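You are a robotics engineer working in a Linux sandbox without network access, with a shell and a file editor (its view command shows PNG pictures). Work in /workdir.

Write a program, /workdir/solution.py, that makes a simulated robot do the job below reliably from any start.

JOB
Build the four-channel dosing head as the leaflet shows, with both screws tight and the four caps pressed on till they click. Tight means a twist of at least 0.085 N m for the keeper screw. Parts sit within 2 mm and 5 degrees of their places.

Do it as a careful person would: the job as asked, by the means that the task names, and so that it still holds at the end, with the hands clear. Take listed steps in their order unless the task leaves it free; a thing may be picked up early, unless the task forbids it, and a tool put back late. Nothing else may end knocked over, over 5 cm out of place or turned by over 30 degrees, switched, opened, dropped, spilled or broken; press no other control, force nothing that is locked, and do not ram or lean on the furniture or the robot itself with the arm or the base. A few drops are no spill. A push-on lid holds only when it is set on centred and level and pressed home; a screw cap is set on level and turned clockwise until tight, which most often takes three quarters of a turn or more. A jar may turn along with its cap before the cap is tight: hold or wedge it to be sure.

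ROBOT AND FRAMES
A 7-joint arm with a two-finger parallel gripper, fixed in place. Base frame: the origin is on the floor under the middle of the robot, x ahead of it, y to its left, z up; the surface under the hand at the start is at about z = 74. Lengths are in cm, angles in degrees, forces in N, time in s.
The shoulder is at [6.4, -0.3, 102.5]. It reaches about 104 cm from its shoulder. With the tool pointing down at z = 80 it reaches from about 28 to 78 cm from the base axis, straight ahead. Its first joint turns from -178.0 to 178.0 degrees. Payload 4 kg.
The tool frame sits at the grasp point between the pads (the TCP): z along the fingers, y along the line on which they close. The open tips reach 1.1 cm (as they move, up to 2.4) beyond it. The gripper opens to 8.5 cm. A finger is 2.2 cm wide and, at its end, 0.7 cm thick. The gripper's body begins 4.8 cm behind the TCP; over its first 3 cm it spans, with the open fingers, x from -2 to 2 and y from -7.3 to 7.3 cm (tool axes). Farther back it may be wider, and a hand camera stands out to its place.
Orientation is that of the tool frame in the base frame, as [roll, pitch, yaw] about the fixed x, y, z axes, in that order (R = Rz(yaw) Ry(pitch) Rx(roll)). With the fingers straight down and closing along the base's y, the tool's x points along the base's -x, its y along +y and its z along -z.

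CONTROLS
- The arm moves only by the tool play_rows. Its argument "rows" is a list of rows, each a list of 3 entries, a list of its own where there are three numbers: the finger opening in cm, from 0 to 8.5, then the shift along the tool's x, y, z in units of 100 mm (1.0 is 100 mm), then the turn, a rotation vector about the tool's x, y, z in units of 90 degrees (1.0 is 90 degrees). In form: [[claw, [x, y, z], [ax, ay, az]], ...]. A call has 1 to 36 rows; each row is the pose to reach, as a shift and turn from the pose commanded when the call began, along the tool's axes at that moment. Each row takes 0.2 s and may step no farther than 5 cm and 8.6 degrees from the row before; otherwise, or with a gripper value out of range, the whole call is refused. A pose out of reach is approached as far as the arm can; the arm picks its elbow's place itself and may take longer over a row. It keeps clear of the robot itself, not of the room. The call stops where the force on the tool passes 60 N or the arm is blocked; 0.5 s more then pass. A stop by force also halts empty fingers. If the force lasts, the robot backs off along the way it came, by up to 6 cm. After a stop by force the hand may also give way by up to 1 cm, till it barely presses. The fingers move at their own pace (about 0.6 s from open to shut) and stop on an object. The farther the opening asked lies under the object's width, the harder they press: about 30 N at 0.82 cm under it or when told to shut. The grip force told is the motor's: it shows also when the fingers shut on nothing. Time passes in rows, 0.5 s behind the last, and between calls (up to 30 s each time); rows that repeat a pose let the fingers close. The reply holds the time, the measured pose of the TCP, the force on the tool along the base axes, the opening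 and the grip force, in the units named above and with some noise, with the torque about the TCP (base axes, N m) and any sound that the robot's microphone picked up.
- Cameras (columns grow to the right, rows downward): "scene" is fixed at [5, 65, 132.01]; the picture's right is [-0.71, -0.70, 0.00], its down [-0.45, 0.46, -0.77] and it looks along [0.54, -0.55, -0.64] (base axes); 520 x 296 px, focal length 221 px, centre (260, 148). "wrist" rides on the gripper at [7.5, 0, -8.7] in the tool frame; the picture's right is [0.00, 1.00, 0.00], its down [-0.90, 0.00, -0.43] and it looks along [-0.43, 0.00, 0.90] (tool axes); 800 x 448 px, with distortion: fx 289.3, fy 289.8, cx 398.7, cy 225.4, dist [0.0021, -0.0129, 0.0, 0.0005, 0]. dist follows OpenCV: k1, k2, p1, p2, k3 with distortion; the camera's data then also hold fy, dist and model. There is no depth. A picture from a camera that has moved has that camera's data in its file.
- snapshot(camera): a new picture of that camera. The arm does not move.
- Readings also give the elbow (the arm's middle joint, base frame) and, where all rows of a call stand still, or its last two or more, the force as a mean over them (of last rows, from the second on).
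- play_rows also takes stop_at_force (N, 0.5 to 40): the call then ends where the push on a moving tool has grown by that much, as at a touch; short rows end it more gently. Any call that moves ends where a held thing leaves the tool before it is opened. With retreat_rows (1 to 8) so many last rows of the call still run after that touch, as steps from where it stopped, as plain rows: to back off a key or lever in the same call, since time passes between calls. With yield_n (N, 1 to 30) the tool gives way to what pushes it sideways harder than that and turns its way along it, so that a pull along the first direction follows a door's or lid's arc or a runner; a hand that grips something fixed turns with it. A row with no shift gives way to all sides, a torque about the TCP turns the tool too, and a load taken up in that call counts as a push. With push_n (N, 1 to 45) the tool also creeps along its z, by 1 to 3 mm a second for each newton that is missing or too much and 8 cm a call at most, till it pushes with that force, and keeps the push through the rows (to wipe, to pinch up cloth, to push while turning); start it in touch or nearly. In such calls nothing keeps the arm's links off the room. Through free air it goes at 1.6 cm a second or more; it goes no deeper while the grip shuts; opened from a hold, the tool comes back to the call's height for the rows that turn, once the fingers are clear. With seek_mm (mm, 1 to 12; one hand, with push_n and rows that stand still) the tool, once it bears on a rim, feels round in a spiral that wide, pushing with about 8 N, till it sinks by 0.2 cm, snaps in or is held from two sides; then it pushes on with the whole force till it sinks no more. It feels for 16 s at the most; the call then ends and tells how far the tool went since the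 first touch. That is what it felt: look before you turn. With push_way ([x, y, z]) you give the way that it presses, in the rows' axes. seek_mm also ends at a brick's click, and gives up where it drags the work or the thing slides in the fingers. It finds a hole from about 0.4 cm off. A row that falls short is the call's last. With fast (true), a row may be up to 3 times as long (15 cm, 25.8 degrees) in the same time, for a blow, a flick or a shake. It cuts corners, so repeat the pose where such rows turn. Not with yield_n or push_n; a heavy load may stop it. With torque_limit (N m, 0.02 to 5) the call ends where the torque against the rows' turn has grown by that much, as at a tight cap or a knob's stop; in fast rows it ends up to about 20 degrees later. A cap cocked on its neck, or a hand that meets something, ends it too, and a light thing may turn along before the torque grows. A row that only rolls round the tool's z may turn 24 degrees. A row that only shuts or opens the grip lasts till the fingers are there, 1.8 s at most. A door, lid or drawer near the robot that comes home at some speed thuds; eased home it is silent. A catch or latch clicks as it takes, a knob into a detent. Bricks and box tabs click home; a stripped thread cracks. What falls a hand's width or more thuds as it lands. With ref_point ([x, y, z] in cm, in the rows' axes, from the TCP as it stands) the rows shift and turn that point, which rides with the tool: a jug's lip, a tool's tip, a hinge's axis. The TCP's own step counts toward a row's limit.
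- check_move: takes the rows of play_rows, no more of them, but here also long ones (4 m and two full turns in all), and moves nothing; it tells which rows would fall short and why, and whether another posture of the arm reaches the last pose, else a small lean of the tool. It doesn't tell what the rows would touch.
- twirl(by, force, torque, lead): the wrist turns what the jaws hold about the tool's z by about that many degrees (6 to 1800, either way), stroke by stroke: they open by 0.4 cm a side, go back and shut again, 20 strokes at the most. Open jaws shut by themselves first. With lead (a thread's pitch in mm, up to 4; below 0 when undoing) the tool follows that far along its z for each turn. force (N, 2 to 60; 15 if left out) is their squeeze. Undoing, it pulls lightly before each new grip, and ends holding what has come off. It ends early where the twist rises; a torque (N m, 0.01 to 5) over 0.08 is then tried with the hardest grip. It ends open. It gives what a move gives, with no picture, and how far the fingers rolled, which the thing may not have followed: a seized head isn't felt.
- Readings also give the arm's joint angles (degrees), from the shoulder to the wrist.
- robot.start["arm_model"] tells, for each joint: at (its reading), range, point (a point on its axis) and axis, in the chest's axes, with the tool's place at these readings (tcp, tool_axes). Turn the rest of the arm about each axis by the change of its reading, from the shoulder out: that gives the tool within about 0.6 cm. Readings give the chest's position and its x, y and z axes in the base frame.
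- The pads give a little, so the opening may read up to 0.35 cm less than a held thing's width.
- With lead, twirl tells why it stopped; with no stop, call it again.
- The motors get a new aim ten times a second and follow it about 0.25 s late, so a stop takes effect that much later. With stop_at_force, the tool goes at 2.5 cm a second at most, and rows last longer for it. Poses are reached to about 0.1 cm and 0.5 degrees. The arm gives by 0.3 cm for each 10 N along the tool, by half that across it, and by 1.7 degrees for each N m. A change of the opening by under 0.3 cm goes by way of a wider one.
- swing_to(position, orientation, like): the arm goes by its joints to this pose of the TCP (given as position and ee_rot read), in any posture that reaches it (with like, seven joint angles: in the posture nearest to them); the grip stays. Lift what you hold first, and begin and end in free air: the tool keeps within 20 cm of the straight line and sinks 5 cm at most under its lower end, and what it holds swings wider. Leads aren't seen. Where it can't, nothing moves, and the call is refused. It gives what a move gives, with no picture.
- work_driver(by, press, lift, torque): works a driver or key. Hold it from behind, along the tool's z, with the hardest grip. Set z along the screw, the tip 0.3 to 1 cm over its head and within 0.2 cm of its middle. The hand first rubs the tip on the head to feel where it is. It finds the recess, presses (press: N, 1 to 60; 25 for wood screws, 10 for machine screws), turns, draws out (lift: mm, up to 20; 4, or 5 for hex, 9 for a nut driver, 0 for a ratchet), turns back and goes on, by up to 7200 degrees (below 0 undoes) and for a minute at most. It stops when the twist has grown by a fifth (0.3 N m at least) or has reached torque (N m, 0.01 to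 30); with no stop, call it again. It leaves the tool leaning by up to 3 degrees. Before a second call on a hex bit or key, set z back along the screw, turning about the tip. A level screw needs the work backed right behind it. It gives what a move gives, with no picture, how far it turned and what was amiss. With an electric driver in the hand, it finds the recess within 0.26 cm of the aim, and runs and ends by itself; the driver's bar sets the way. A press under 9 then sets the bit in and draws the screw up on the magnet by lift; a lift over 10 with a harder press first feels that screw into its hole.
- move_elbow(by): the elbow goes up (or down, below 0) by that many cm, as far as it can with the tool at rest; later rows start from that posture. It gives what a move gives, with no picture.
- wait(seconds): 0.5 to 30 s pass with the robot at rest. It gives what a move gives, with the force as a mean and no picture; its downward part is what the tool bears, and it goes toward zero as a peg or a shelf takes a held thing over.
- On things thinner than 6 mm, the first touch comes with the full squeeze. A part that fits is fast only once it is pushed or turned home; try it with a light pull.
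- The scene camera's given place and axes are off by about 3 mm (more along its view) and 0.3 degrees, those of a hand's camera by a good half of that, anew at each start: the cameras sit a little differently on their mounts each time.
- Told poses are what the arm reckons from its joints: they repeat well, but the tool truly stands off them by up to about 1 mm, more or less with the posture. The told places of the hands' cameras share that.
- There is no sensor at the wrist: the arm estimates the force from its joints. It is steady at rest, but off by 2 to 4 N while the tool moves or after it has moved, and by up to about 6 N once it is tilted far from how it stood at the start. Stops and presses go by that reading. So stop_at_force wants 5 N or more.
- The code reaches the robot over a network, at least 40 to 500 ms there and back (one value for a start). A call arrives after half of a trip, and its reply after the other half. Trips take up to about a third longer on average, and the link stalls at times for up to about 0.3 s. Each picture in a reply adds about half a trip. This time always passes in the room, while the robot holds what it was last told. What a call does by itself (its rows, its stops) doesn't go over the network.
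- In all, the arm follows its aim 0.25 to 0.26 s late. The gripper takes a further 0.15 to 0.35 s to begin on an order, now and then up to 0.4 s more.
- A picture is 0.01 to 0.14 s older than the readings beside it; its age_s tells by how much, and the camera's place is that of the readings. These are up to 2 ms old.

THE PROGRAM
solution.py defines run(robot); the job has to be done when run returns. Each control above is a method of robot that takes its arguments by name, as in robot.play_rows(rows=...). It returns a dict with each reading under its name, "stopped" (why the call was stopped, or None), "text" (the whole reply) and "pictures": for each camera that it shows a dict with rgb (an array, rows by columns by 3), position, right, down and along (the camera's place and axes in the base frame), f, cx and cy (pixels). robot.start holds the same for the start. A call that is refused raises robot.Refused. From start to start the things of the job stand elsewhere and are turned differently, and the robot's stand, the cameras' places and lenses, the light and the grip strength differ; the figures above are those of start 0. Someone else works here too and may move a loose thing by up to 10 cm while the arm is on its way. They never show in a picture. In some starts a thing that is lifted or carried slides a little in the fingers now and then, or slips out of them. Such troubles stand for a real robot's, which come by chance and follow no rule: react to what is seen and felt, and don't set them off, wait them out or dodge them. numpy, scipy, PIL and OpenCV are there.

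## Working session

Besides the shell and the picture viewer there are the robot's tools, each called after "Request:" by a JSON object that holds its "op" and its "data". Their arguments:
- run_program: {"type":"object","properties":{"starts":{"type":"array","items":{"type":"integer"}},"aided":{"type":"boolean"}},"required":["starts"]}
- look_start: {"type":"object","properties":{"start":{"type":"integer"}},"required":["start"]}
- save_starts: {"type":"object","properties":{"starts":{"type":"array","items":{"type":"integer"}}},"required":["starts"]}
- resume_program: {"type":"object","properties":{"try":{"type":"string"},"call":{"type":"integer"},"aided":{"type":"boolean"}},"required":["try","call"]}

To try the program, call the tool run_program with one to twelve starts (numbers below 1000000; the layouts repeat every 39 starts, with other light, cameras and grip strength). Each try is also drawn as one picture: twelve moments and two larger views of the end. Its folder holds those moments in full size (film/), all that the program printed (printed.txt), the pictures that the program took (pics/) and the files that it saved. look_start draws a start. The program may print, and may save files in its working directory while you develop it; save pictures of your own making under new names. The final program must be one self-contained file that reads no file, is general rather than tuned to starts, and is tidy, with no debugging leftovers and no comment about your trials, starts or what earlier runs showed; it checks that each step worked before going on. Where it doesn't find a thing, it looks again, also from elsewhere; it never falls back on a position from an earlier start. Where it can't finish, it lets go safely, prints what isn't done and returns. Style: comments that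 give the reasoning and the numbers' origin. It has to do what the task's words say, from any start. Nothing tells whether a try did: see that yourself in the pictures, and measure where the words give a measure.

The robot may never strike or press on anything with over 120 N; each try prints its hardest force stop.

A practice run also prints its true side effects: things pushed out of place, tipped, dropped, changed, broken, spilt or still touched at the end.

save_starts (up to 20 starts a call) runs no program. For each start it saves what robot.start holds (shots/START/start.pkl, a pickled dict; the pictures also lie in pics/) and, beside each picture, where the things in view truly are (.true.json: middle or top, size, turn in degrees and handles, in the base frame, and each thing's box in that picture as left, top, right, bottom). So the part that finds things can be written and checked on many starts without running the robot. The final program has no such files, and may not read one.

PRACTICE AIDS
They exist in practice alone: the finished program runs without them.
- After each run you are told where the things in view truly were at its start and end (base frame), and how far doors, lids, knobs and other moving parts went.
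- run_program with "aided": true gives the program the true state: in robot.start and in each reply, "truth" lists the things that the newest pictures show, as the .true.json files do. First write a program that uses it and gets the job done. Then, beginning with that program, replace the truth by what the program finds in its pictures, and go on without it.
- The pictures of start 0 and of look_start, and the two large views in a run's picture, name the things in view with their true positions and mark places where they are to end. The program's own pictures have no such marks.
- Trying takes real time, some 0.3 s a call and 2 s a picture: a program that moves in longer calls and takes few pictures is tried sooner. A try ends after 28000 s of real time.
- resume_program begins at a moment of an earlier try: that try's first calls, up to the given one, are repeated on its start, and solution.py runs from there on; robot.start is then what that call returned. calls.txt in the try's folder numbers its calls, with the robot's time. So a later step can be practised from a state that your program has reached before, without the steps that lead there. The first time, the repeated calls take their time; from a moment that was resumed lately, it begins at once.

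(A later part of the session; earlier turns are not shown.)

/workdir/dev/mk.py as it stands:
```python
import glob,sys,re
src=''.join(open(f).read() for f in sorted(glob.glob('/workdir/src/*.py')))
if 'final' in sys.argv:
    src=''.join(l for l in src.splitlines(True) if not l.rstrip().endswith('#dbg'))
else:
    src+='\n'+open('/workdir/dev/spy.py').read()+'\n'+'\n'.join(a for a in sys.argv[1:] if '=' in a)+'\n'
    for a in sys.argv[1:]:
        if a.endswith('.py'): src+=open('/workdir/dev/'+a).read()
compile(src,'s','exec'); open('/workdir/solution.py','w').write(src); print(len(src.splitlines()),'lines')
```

View /workdir/v/a.png

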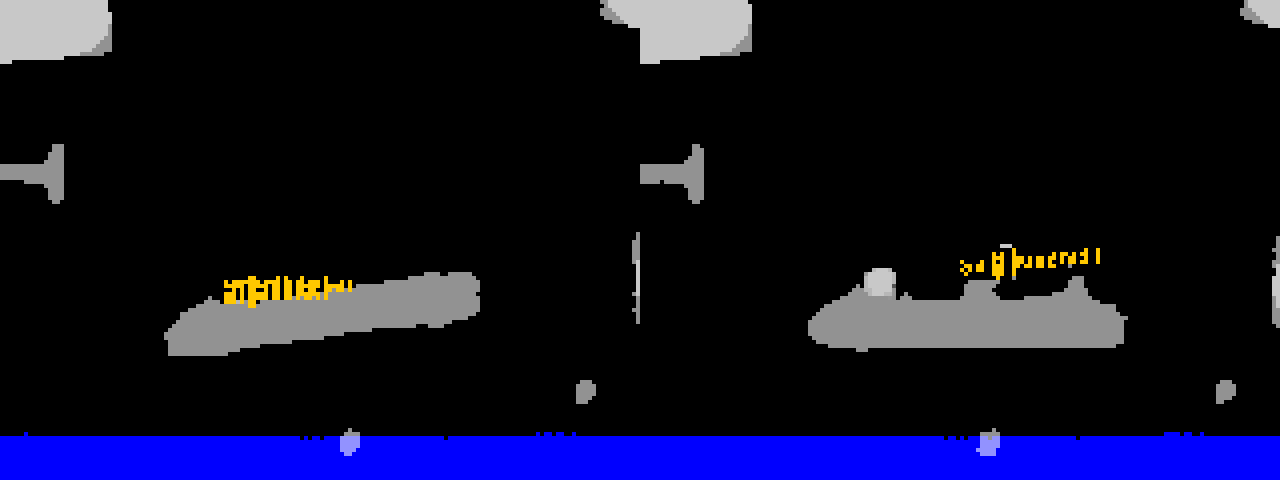

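```bash
cd /workdir && wc -l src/*.py && python dev/mk.py && ls runs | tail -8 && head -c 1500 dev/spy.py
```

```text
   120 src/a_geom.py
   186 src/b_view.py
   198 src/c_fit.py
   208 src/d_hand.py
    43 src/e_stand.py
   153 src/f_chart.py
   260 src/g_parts.py
   176 src/h_cell.py
   199 src/i_handle.py
   380 src/j_stray.py
   278 src/k_build.py
  2201 total
2241 lines
025_start36
025_start37
025_start38
025_start5
026_start2
026_start20
026_start27
026_start9
import json, pickle
np.set_printoptions(precision=2,suppress=True,linewidth=200)
ARM_X=6.0
SPY=None
class Spy:
    def __init__(s,robot):
        global SPY; SPY=s
        robot.start.setdefault('arm_model',{'point':[[ARM_X,0,0]]}); s.r=robot; s.start=robot.start; s.Refused=robot.Refused; s.last=robot.start; s.T=[]; s.hist=[]; s.n=0; s.calls=0
        s.f=open('log.txt','w'); s.j=open('shots.jsonl','w')
    def __getattr__(s,n):
        def f(**kw):
            r=getattr(s.r,n)(**kw); s.calls+=1
            if n=='snapshot':
                s.T=r.get('truth',[]); s.n+=1; s.hist.append(s.T)
                s.j.write(json.dumps(dict(n=s.n,call=s.calls,truth=s.T,hand={k:s.last[k] for k in ('time','position','ee_rot','finger_gap')}),default=lambda a:np.asarray(a).tolist())+'\n'); s.j.flush()
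            else:
                s.last=r
                x=[l for l in r['text'].split('\n') if not l.startswith(('time','position','ee_rot','ft_force','torque:','finger_gap','grip_force','joint','elbow','chest','truth','mean force','turned','stops so far')) and 'as much as was asked' not in l and 'stops so far' not in l and 'approached as far' not in l*(n=='move_elbow')]
                if x: dbg('   >',n,' / '.join(x)[:300])
            return r
        return f
def dbg(*a):
    print('%4d c%-3d p%-3d'%(SPY.last['time'],SPY.calls,SPY.n),*a,file=SPY.f,flush=True)
NAMES={'blue':'wide','yellow':'narrow'}
def truth(name,frame,look=False):
    if look and 'truth' in SPY.start: SPY.snapshot(cam
```

```bash
cd /workdir && cat src/j_stray.py
```

```text
# ---------------------------------------------------------------- parts that have fallen or been moved
LEANS = range(-45, 66)   # how far the hand can lean near the bench: toward its camera's side till that would touch
DRIVER_TIP = vec(0, 0, tip_reach(DRIVER.width) - DRIVER.depth + DRIVER.length)   # in the tool frame, when it is well held
Grip = collections.namedtuple("Grip", "cost pose width opening point")   # width: what it spans; point: where it pinches


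class Retriever(Handler):
    def __init__(self, robot):
        super().__init__(robot)
        self.destination = None   # where the part that is being fetched has to go
        self.may_stay = False     # whether one that has dropped right into that place is left there
        self.tried = []           # the poses in which the hand has gone for that part without getting it
        self.driver_home = None   # how the driver stood in its holder, while it is out

    def obtain(self, kind):
        """Get a part of this kind into the fingers, held so that it can be set in upright, unless it may stay."""
        if not self.astray and self.pick_sighted(kind):
            return
        self.astray = True
        for shift in (0, -5, 4):
            self.survey(shift)
            self.taken = []
            likely, unlikely = self.leads(kind, compare=shift == 0)
            if (any(self.retrieve(kind, lump.place, lump.way, 2) for lump in likely)
                    or shift == 0 and self.destination and self.retrieve(kind, self.destination.world(kind.blob), self.destination.yaw, 1)
                    or self.pick_sighted(kind)
                    or any(self.retrieve(kind, lump.place, lump.way, 1) for lump in unlikely)):
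                self.astray = False
                return
        raise Unfinished("no %s can be found that the hand could take" % kind.name)

    def pick_sighted(self, kind):
        """Take a part that the chart shows as it came; one that has just gone from there is not looked for twice."""
        sighted = [part for part in kind.sightings(self.chart) if all(norm((part.p - p)[:2]) > 1.0 for p in self.taken)]
        return any(self.pick(kind, part) for part in sighted[:3 if self.astray else 1])

    def leads(self, kind, compare):
        """Lumps of a part's colour: those that are surely new since the reference survey, and less likely ones."""
        chart, mounted = self.chart, self.on_stand(self.mounted)
        shares = [materials(view.rgb)[kind.material] for view in chart.views]
        new = chart.lumps([share * view.changes(old, self.bench.p[2] + 1.5) * compare
                           for share, view, old in zip(shares, chart.views, self.stock.views)])
        size = np.ptp(kind.points, axis=0).max()
        alike = [lump for lump in chart.lumps([share * view.outside(mounted) for share, view in zip(shares, chart.views)])
                 if size / 3 - 3 < lump.size < size + 1.5 and lump.place[2] < self.bench.p[2] + 3
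                 and chart.open_bench[chart.cell(lump.place)] and all(norm(lump.place - other.place) > 1.0 for other in new[:3])]
        dbg("leads", [(l.place.round(1).tolist(), round(l.vote, 2)) for l in new[:4]], len(alike))  #dbg
        alltruth(kind.name)  #dbg
        # A lump that is really there mostly gets a vote of 0.75 or more; rays that cross by chance get under 0.7.
        return [lump for lump in new[:3] if lump.vote > 0.7], [lump for lump in new[:3] if lump.vote <= 0.7] + alike[:3]

    def viewpoints(self, place):
        """Poses from which the camera has a clear line to a place, from well different sides, the best first."""
        options = []
        for zenith, azimuth, distance in itertools.product((8, 25, 42), range(0, 360, 30), (19, 24, 29)):
            line = flat(azimuth) * np.sin(np.radians(zenith)) + UP * np.cos(np.radians(zenith))
            blocked = max(0.7 - self.clearance(place + np.outer(np.arange(2.8, 16, 0.5), line)).min(), 0)
            # 15 degrees from the fingers' way is the middle of what the camera sees beside them.
            for yaw, pitch in ((azimuth + 180, 15 + zenith), (azimuth, 15 - zenith)):
                pose = camera_at(place + line * distance, yaw, pitch)
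                if self.hand.reaches(pose) and self.room(pose.world(hand_points(WIDE_OPEN))) > 2.0:
                    options.append((4 * blocked + zenith / 100 + distance / 30 + abs(pitch) / 150, line, pose))
        while options:
            _, taken, pose = min(options, key=lambda option: option[0])
            options = [option for option in options if angle(option[1], taken) > 28]
            yield pose

    def examine(self, kind, place, way, rounds):
        """Look closely at a place, from three sides a round; returns the frame of the part that lies there, or None."""
        hand, poses = self.hand, self.viewpoints(place)
        hand.opening = WIDE_OPEN
        views = []
        for _ in range(rounds):
            for pose in itertools.islice(poses, 3):
                self.travel(pose)
                views.append(hand.look())
                views[-1].hide([solid for solid in self.on_stand(GANTRY + self.mounted) if solid[:, 2].max() > place[2] + 1])
            if len(views) > 1:
                match, part = self.recognise(kind, views[-3:], place, way)
                dbg("examined", round(match, 2), len(views[-3:]), part.p, part.R[:, 2], np.array([f[0] for f in self.families]))  #dbg
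                truth(kind.name, part)  #dbg
                if match > kind.least_match:
                    return kind.settled(views, part)
        return None

    def recognise(self, kind, views, place, way):
        """The pose in which a part best explains pictures of a place, as (share of its outline that agrees, frame)."""
        near, corners = np.arange(-1.5, 1.51, 0.3), np.concatenate(kind.solids)
        floors = set(self.floor_under(place + grid((-1, 1), (-1, 1), (0,))))

        def there(attitudes):
            return [Frame(place - R @ kind.blob, R) for R in attitudes]

        on_floor = [Frame(at_height(part.p, z - (corners @ part.R.T)[:, 2].min()), part.R)
                    for part in there(kind.lyings(way)) for z in floors]
        found = []
        # Any pose at all fits a little better than the true one with fewer freedoms; the handicap makes up for that.
        for frames, heights, shape, shifts, turns, handicap in (
                (there([spin(way)]), np.arange(-1.2, 1.21, 0.3), kind.shape, (0.3, 0.3, 0.3), (0, 0, 6), 0),
                (on_floor, [0], kind.whole_shape, (0.3, 0.3, 0.02), (0.5, 0.5, 6), 0),
                (there(kind.leanings(way)), (-1.0, -0.6, -0.2, 0.2), kind.whole_shape, (0.3, 0.3, 0.3), (6, 6, 6), 0.08)):
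            ranked = search(views, frames, grid(near, near, heights), shape)
            unlike_the_best = [part for part in ranked if norm(rotvec(part.R.T @ ranked[0].R)) > 60]
            for part in ranked[:1] + unlike_the_best[:1]:
                if kind.along == 0:   # a slab's lump may be any piece of it
                    part = search(views, [part @ Frame([x, 0, 0]) for x in np.arange(-8, 8.1, 0.25)], np.zeros((1, 3)), shape)[0]
                axes = np.abs(part.R.T)
                part = fit(views, part, shape, np.r_[axes @ shifts, axes @ turns * [1, 1, not kind.round]], (0.5, 0.25, 0.12))[0]
                sunk = part.world(corners)[:, 2].min() < self.bench.p[2] - 0.5
                mounted = np.mean(self.stand_clearance(part.world(kind.core)) < 0) > 0.5   # that is another part
                found.append((0.0 if sunk or mounted else kind.match(views, part, shape) - handicap, part))
        self.families = found  #dbg
        return max(found, key=lambda guess: guess[0])

    def rated(self, part, point, R, at, width, cost):
        """The grip that has a part's point at a place between the pads; None if it is out of reach or has no room."""
        pose = Frame(part.world(point) - R @ at, R)
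        if width + MARGIN > WIDE_OPEN or not self.hand.reaches(pose):
            return None
        fingers = pose.world(finger_points(round(width, 1)))
        lift = max(self.floor_under(part.world(point)) + 0.08 - fingers[:, 2].min(), 0)
        lift += next((z for z in (0, 0.15, 0.3) if self.stand_clearance(fingers + UP * (lift + z)).min() > 0.05), 0)
        pose = pose.shifted(UP * lift)
        # In a tight place the fingers open just wide enough for the pictures' error.
        for margin, risk in ((MARGIN, 0), (0.6, 2)):
            crowding = self.crowding(pose, width + margin)
            if crowding < TOO_TIGHT:
                return Grip(cost + crowding + risk + 4 * self.was_tried(pose), pose, width, width + margin, point)
        return None

    def was_tried(self, pose):
        """Whether the hand has been within 1.5 cm and 26 degrees of this pose in vain."""
        return any(norm(pose.p - old.p) < 1.5 and np.trace(pose.R.T @ old.R) > 2.8 for old in self.tried)

    def way_in(self, grip):
        """The way back from just over a grip, along the fingers or straight up, to where the hand can come down."""
        ways = [-grip.pose.R[:, 2] * distance for distance in (3, 6, 9, 12)] + [UP * 3]
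        return self.way_out(grip.pose.shifted(UP * 0.8), hand_points(grip.opening), ways)

    def first_feasible(self, grips):
        return next((grip for grip in sorted(filter(None, grips), key=lambda grip: grip.cost) if self.way_in(grip)[1] > 0.1), None)

    def righting_grip(self, kind, part):
        """A grip on a lying part's head, leaning toward its tip: it then takes a moderate lean to hold it upright."""
        axis, grips = part.R[:, 2], []
        across = unit(np.cross(axis, UP))
        width = np.ptp(kind.head[0] @ part.R.T @ across)
        for pitch in range(kind.least_pitch, 85, 4):
            R = shortest_turn(unit(at_height(axis, 0)), axis) @ tool_down(heading(-axis), pitch)
            # The axis leaves the pads through their end, as far up it as lets their low corner clear the floor.
            at = vec((kind.width / 2 - 0.05) / np.sin(np.radians(pitch)) - HALF_PAD, 0, tip_reach(width))
            grips.append(self.rated(part, -UP * kind.pinch, R, at, width, abs(pitch - 57) / 10))
        return self.first_feasible(grips)

    def shifting_grip(self, kind, part):
        """Any grip by which a fallen part can be got out and laid down elsewhere; a plain one if there is room."""
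        axis = part.R[:, kind.along]
        pitches = (-30, -24, -18, -12, 0, 12, 25, 40, 50, 57, 64, 70)

        def grips(rolls, offsets):
            for (rank, point), yaw, pitch, roll in itertools.product(enumerate(kind.holds), range(0, 360, 10), pitches, rolls):
                R = spin(heading(axis) + yaw) @ turn([roll, 0, 0]) @ tool_down(0, pitch)
                skew = np.degrees(np.arcsin(min(abs(R[:, 1] @ axis), 1)))
                # The closing pads swing a skew part into line; a short one may also be taken end to end.
                if skew <= kind.most_skew:
                    # The point lies on the pads' level chord 0.7 cm above their low corner, offset from its middle.
                    sin, cos = np.sin(np.radians(abs(pitch) + 0.01)), np.cos(np.radians(pitch))
                    first, last = -0.7 * sin / cos, min(0.7 * cos / sin, (2 * HALF_PAD - 0.7 * sin) / cos)
                    for along in (first + last) / 2 + np.multiply(offsets, last - first):
                        x, z = np.copysign(1, pitch) * (along * cos + 0.7 * sin - HALF_PAD), along * sin - 0.7 * cos
                        spanned = (kind.points - point) @ part.R.T @ R + [x, 0, z]
                        width = 2 * np.abs(spanned[(np.abs(spanned[:, 0]) < HALF_PAD + 0.3) & (spanned[:, 2] < 0.5), 1]).max()
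                        cost = ((skew if kind.long else min(skew, 100 - skew)) / 25) ** 2 + abs(pitch) / 40 + abs(roll) / 10 + min(rank, 2)
                        # A part that stands on its head has to be tipped over by a change of the hand's lean.
                        cost += (axis[2] < -0.9) * max(90 - max(pitch - LEANS[0], LEANS[-1] - pitch), 0) / 8
                        if not ((spanned[:, 2] < -6.0) & (np.abs(spanned[:, 0] - 3) < 8)).any():   # the palm and the camera
                            yield self.rated(part, point, R, vec(x, 0, z + tip_reach(width)), width, cost)

        return self.first_feasible(grips([0], [0])) or self.first_feasible(grips([0, -12, 12], [0, -0.27, 0.27]))

    def snatch(self, kind, part, grip):
        """Take a fallen part, and draw it out from under whatever is over it."""
        hand, way = self.hand, self.way_in(grip)[0]
        dbg("snatch", round(grip.cost, 2), yaw_and_lean(grip.pose.R), round(grip.width, 2), grip.point, way, np.round(hand.posture(grip.pose)))  #dbg
        self.tried.append(grip.pose)
        hand.opening = grip.opening
        self.travel(grip.pose.shifted(UP * 0.8 + way))
        if hand.feel(grip.pose.p + UP * 0.8 - hand.pose.p, 0.3, 9):
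            raise Trouble("something is in the way of the fingers")
        # The floor is felt for, as the part's height is known less well; the tips reach farther as they shut.
        growth = (tip_reach(kind.width if grip.width < 5.5 else grip.width) - tip_reach(hand.opening)) * -grip.pose.R[2, 2]
        if hand.feel(grip.pose.p - UP * (0.35 + growth) - hand.pose.p, 0.08, 5):
            hand.rise(0.12 + growth)
            dbg("touched", hand.pose.p - grip.pose.p)  #dbg
            if hand.pose.p[2] - grip.pose.p[2] > 0.65:
                raise Trouble("the fingers do not get down beside the %s" % kind.name)
            part = part.shifted(UP * np.clip(hand.pose.p[2] - grip.pose.p[2], -0.4, 0.1))
        if not self.take_hold(kind, part, grip.point):
            hand.open(grip.opening)
            raise Trouble("the fingers missed the %s" % kind.name)
        self.tried.pop()
        dbg("snatched", hand.gap, hand.reply["ft_force"])  #dbg
        hand.rise(0.7, 0.3)
        back = -flat(yaw_and_lean(hand.pose.R)[0])
        ways = [UP, way] + [turned @ back * distance for turned in map(spin, (0, 45, -45, 180)) for distance in (3, 6, 9)]
        hand.feel(self.way_out(hand.pose, self.probes(), ways)[0], 0.3, 12)
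        truth(kind.name, hand.pose @ self.held, look=True)  #dbg

    def tightness(self, kind, part):
        """The crowding of the plainest grip on a part, were it lying on the floor."""
        yaw = heading(part.R[:, kind.along])
        places = [at_height(p, self.floor_under(p) + 0.1 + tip_reach(kind.width)) for p in part.world(kind.holds)]
        return min(self.crowding(Frame(p, tool_down(yaw + turned)), kind.width + MARGIN) for p in places for turned in (0, 180))

    def shifts_to_room(self, kind, part, enough):
        """Free ways to shift a part to less than enough tightness, as (way, length), the best first."""
        points, shifts = part.world(kind.points), []
        # The chart's outlines are some 0.4 cm too wide, so a part may seem to be sunk in what it lies against.
        sunk = np.mean(self.clearance(points + UP * 0.4) < -0.1)
        for way in map(flat, heading(part.R[:, kind.along]) + np.arange(0, 360, 15)):
            for length in (1.5, 3, 4.5, 6, 8, 10, 12, 15):
                there = points + way * length
                if np.mean(self.clearance(there + UP * 0.4) < -0.1) > sunk + 0.03 or self.chart.brink[self.chart.cell(there)].any():
                    break
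                shifts.append((self.tightness(kind, part.shifted(way * length)), way, length))
                if self.floor_under(there.mean(0) - way * 1.5) < self.floor_under(points.mean(0)):
                    break   # it has dropped off the stand's base
        return [(way, length) for tightness, way, length in sorted(shifts, key=lambda s: np.log(s[0] + 1) + s[2] / 20)
                if tightness < enough]

    def best_push(self, kind, part, enough):
        """A way to make such a shift with the driver's shaft, as (the tool's first pose, the shift), or None."""
        points, shaft = part.world(kind.points), np.outer(np.arange(0, 7.5, 0.3), UP)
        leans = [turn(flat(side) * lean) for lean in (0, 12, 24, 35, 45) for side in range(0, 360, 30 if lean else 360)]
        for (way, length), aside, point, lean in itertools.product(
                self.shifts_to_room(kind, part, enough), (0, 0.55, -0.55), part.world(kind.holds), leans):
            tip = at_height(point, max(self.floor_under(point) + 0.3, point[2] - 0.45)) + aside * np.cross(way, UP)
            line = tip + shaft @ lean.T
            # The shaft, 0.23 cm in radius, starts 0.35 cm behind the first of the part that lies in its way.
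            apart = line[:8, None] - points
            ahead = apart @ way
            met = (apart ** 2).sum(-1) - ahead ** 2 < 0.33 ** 2
            line = line - way * (ahead[met].max(initial=-99) + 0.58)
            steps = np.outer(np.linspace(0, length, 2 + int(length / 0.5)), way)
            swept = (line + steps[:, None]).reshape(-1, 3)
            if (not met.any() or (self.floor_under(swept) > swept[:, 2]).any() or self.chart.clearance(swept).min() < 0
                    or self.stand_clearance(swept + UP * 0.3).min() < 0.45):
                continue
            for R in (lean @ tool_down(yaw) for yaw in range(0, 360, 30)):
                start = Frame(line[0] - R @ DRIVER_TIP, R)
                poses = [start.shifted(step) for step in steps[::3]] + [start.shifted(steps[i] - R[:, 2] * 9) for i in (0, -1)]
                if not self.was_tried(start) and all(self.hand.reaches(q) and self.crowding(q, DRIVER.width) < 3 for q in poses):
                    return start, way * length
        return None

    def fish(self, start, shift):
        """Push a part with the driver, which goes in and out along its shaft. Returns False if the driver is not at hand."""
        hand, back = self.hand, -9 * start.R[:, 2]
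        dbg("fish", self.bench.local(start.world(DRIVER_TIP)), shift @ self.bench.R, yaw_and_lean(start.R), np.round(hand.posture(start)))  #dbg
        if not self.pick_sighted(DRIVER):
            return False
        self.driver_home = self.source
        self.tried.append(start)
        self.inspect_driver(Frame(start.p, tool_down(hand.bearing(start.p))))
        start = start.shifted(start.R @ (DRIVER_TIP - self.held.world(DRIVER.tip)))
        self.travel(start.shifted(back))
        hand.land(start.shifted(back * 0.9), DRIVER_TIP, 0.1)
        hand.feel(start.p - hand.pose.p, 0.2, 5)
        dbg("fish in", hand.pose.p - start.p, hand.reply["ft_force"])  #dbg
        hand.feel(shift, 0.2, 6.5)
        dbg("fished", hand.pose.p - start.p - shift, hand.reply["ft_force"])  #dbg
        hand.feel(back, 0.5, 12)
        return True

    def free_place(self, rise, usable):
        """The nearest open spot where the held part can be put down with its long axis so far above level."""
        hand, kind, chart = self.hand, self.kind, self.chart

        def misfit(pitch):
            return abs(90 - angle(tool_down(0, pitch) @ self.held.R[:, kind.along], UP) - rise) + abs(pitch) / 100

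        # A slab that was taken on its edge is let go leaning by more than the 23 degrees at which it topples.
        on_edge = kind.along == 0 and abs(self.held.R[1, 2]) > 0.7
        attitude = turn([32 * on_edge, 0, 0]) @ tool_down(0, min(LEANS, key=misfit)) @ self.held.R
        spots = [p for p in chart.points[::12, ::12].reshape(-1, 3) if chart.elbow_room[chart.cell(p)] > 3.5]
        for spot in sorted(spots, key=lambda p: norm(p - hand.pose.p) - 2 * min(chart.elbow_room[chart.cell(p)], 8)):
            for yaw in sorted(range(0, 360, 20), key=lambda yaw: abs(wrap(yaw))):
                R = spin(yaw_and_lean(hand.pose.R)[0] + yaw) @ attitude
                part = Frame(spot - UP * (kind.points @ R.T)[:, 2].min(), R)
                pose = self.pose_for(part)
                if (chart.elbow_room[chart.cell(part.world(kind.points))].min() > 2 and hand.reaches(pose) and hand.posture(pose)[1] < 72
                        and hand.reaches(pose.shifted(UP * 5)) and self.crowding(pose, hand.gap + MARGIN) < 4 + 4 * on_edge and usable(part)):
                    dbg("free place", self.bench.local(part.p), np.round(hand.posture(pose)))  #dbg
                    return part
        raise Trouble("there is no room to put the %s down" % kind.name)

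    def laid_flat(self, kind, part):
        """How a part comes to lie that is let go on its side."""
        R = lying(heading(part.R[:, 2]), kind.rise)
        return Frame(at_height(part.p, self.floor_under(part.p) - (kind.points @ R.T)[:, 2].min()), R)

    def lay_aside(self, standing):
        """Put the held part down on open bench, standing or lying, where it can be taken anew."""
        hand, kind = self.hand, self.kind
        if standing or kind.along == 0:
            place = self.free_place(90 * (kind.along == 2), lambda part: hand.reaches(Frame(part.p + UP * 8, tool_down(hand.bearing(part.p)))))
        else:
            place = self.free_place(kind.rise, lambda part: self.can_be_righted(kind, self.laid_flat(kind, part)))
        self.travel(self.pose_for(place).shifted(UP * 1.8))
        hand.feel(-UP * 2.3, 0.08, 5)
        dbg("set down", hand.pose.p - self.pose_for(place).p, hand.reply["stopped"])  #dbg
        truth(kind.name, hand.pose @ self.held, look=True)  #dbg
        self.release(hand.gap)
        return place

    def can_be_righted(self, kind, part):
        """A righting grip; for a long part, one in which it can go straight to its place."""
        grip = self.righting_grip(kind, part)
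        if grip and kind.long and self.destination:
            if self.best_yaw(kind, grip.pose.inverse() @ part, self.destination, range(0, 360, 10))[1] > TOO_TIGHT:
                return None
        return grip

    def in_place(self, kind, part):
        off = self.destination.local(part.p)
        square = kind.round or abs(part.R[:, 0] @ self.destination.R[:, 1]) < 0.03
        return kind.is_upright(part) and square and norm(off[:2]) < 0.3 and abs(off[2]) < max(kind.shortfall, 0.8)

    def fallen_grip(self, kind, part, either_end):
        """How to take a fallen part, as (the part, a grip or None, whether the grip stands it up)."""
        lies = kind.along == 2 and abs(part.R[2, 2]) < 0.9
        ends = [part] + [kind.reversed(part)] * either_end if lies else []
        righting = next(((end, grip, True) for end in ends for grip in [self.can_be_righted(kind, end)] if grip), None)
        # That grip pinches the very end of the head, which takes a firm floor under the part.
        corners = part.world(np.concatenate(kind.solids))
        head = corners[:len(kind.head[0])]
        if righting and (head[:, 2] - self.floor_under(head)).min() < 0.4:
            return righting
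        shifting = self.shifting_grip(kind, part)
        return righting if righting and not shifting else (part, shifting, False)

    def retrieve(self, kind, place, way, rounds):
        """Take up the part at a place, however it lies. Returns False if none is there, or none that can be taken.

        A long part is held so that it can go in as it is; any other is first stood on the bench."""
        part = self.examine(kind, place, way, rounds)
        if part is None:
            return False
        if self.may_stay and self.in_place(kind, part):
            return True
        for turns in range(7):
            upright = kind.is_upright(part)
            if upright and self.pick(kind, self.resting(kind, part)):
                return True
            if upright and kind.long:
                break
            self.chart.forget(part.world(kind.points), self.stock)
            # A lying cap shows nothing of which end is open; that is seen once it stands.
            part, grip, righting = self.fallen_grip(kind, part, either_end=kind is CAP and turns == 0)
            # Grips that cost over 6 hold only half of the time; a push to open bench is surer.
            if kind is not DRIVER and not (grip and grip.cost + 2 * len(self.tried) < 6):
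                push = self.best_push(kind, part, min(self.tightness(kind, part) - 3, 5) if grip else np.inf)
                if push and self.fish(*push):
                    raise Trouble("the %s first had to be pushed out of a tight place" % kind.name)
            if grip is None:
                break
            self.snatch(kind, part, grip)
            if righting and kind.long:
                return True
            place = self.lay_aside(standing=righting or upright)
            part = self.examine(kind, place.world(kind.blob), place.yaw, 2)
            if part is None:
                raise Trouble("the %s is not where it was put" % kind.name)
            if kind is CAP and max(abs(part.R[2, 2]), abs(place.R[2, 2])) < 0.7 and part.R[:, 2] @ place.R[:, 2] < 0:
                part = kind.reversed(part)
        if turns:
            raise Trouble("the %s could not be set right" % kind.name)
        return False
```

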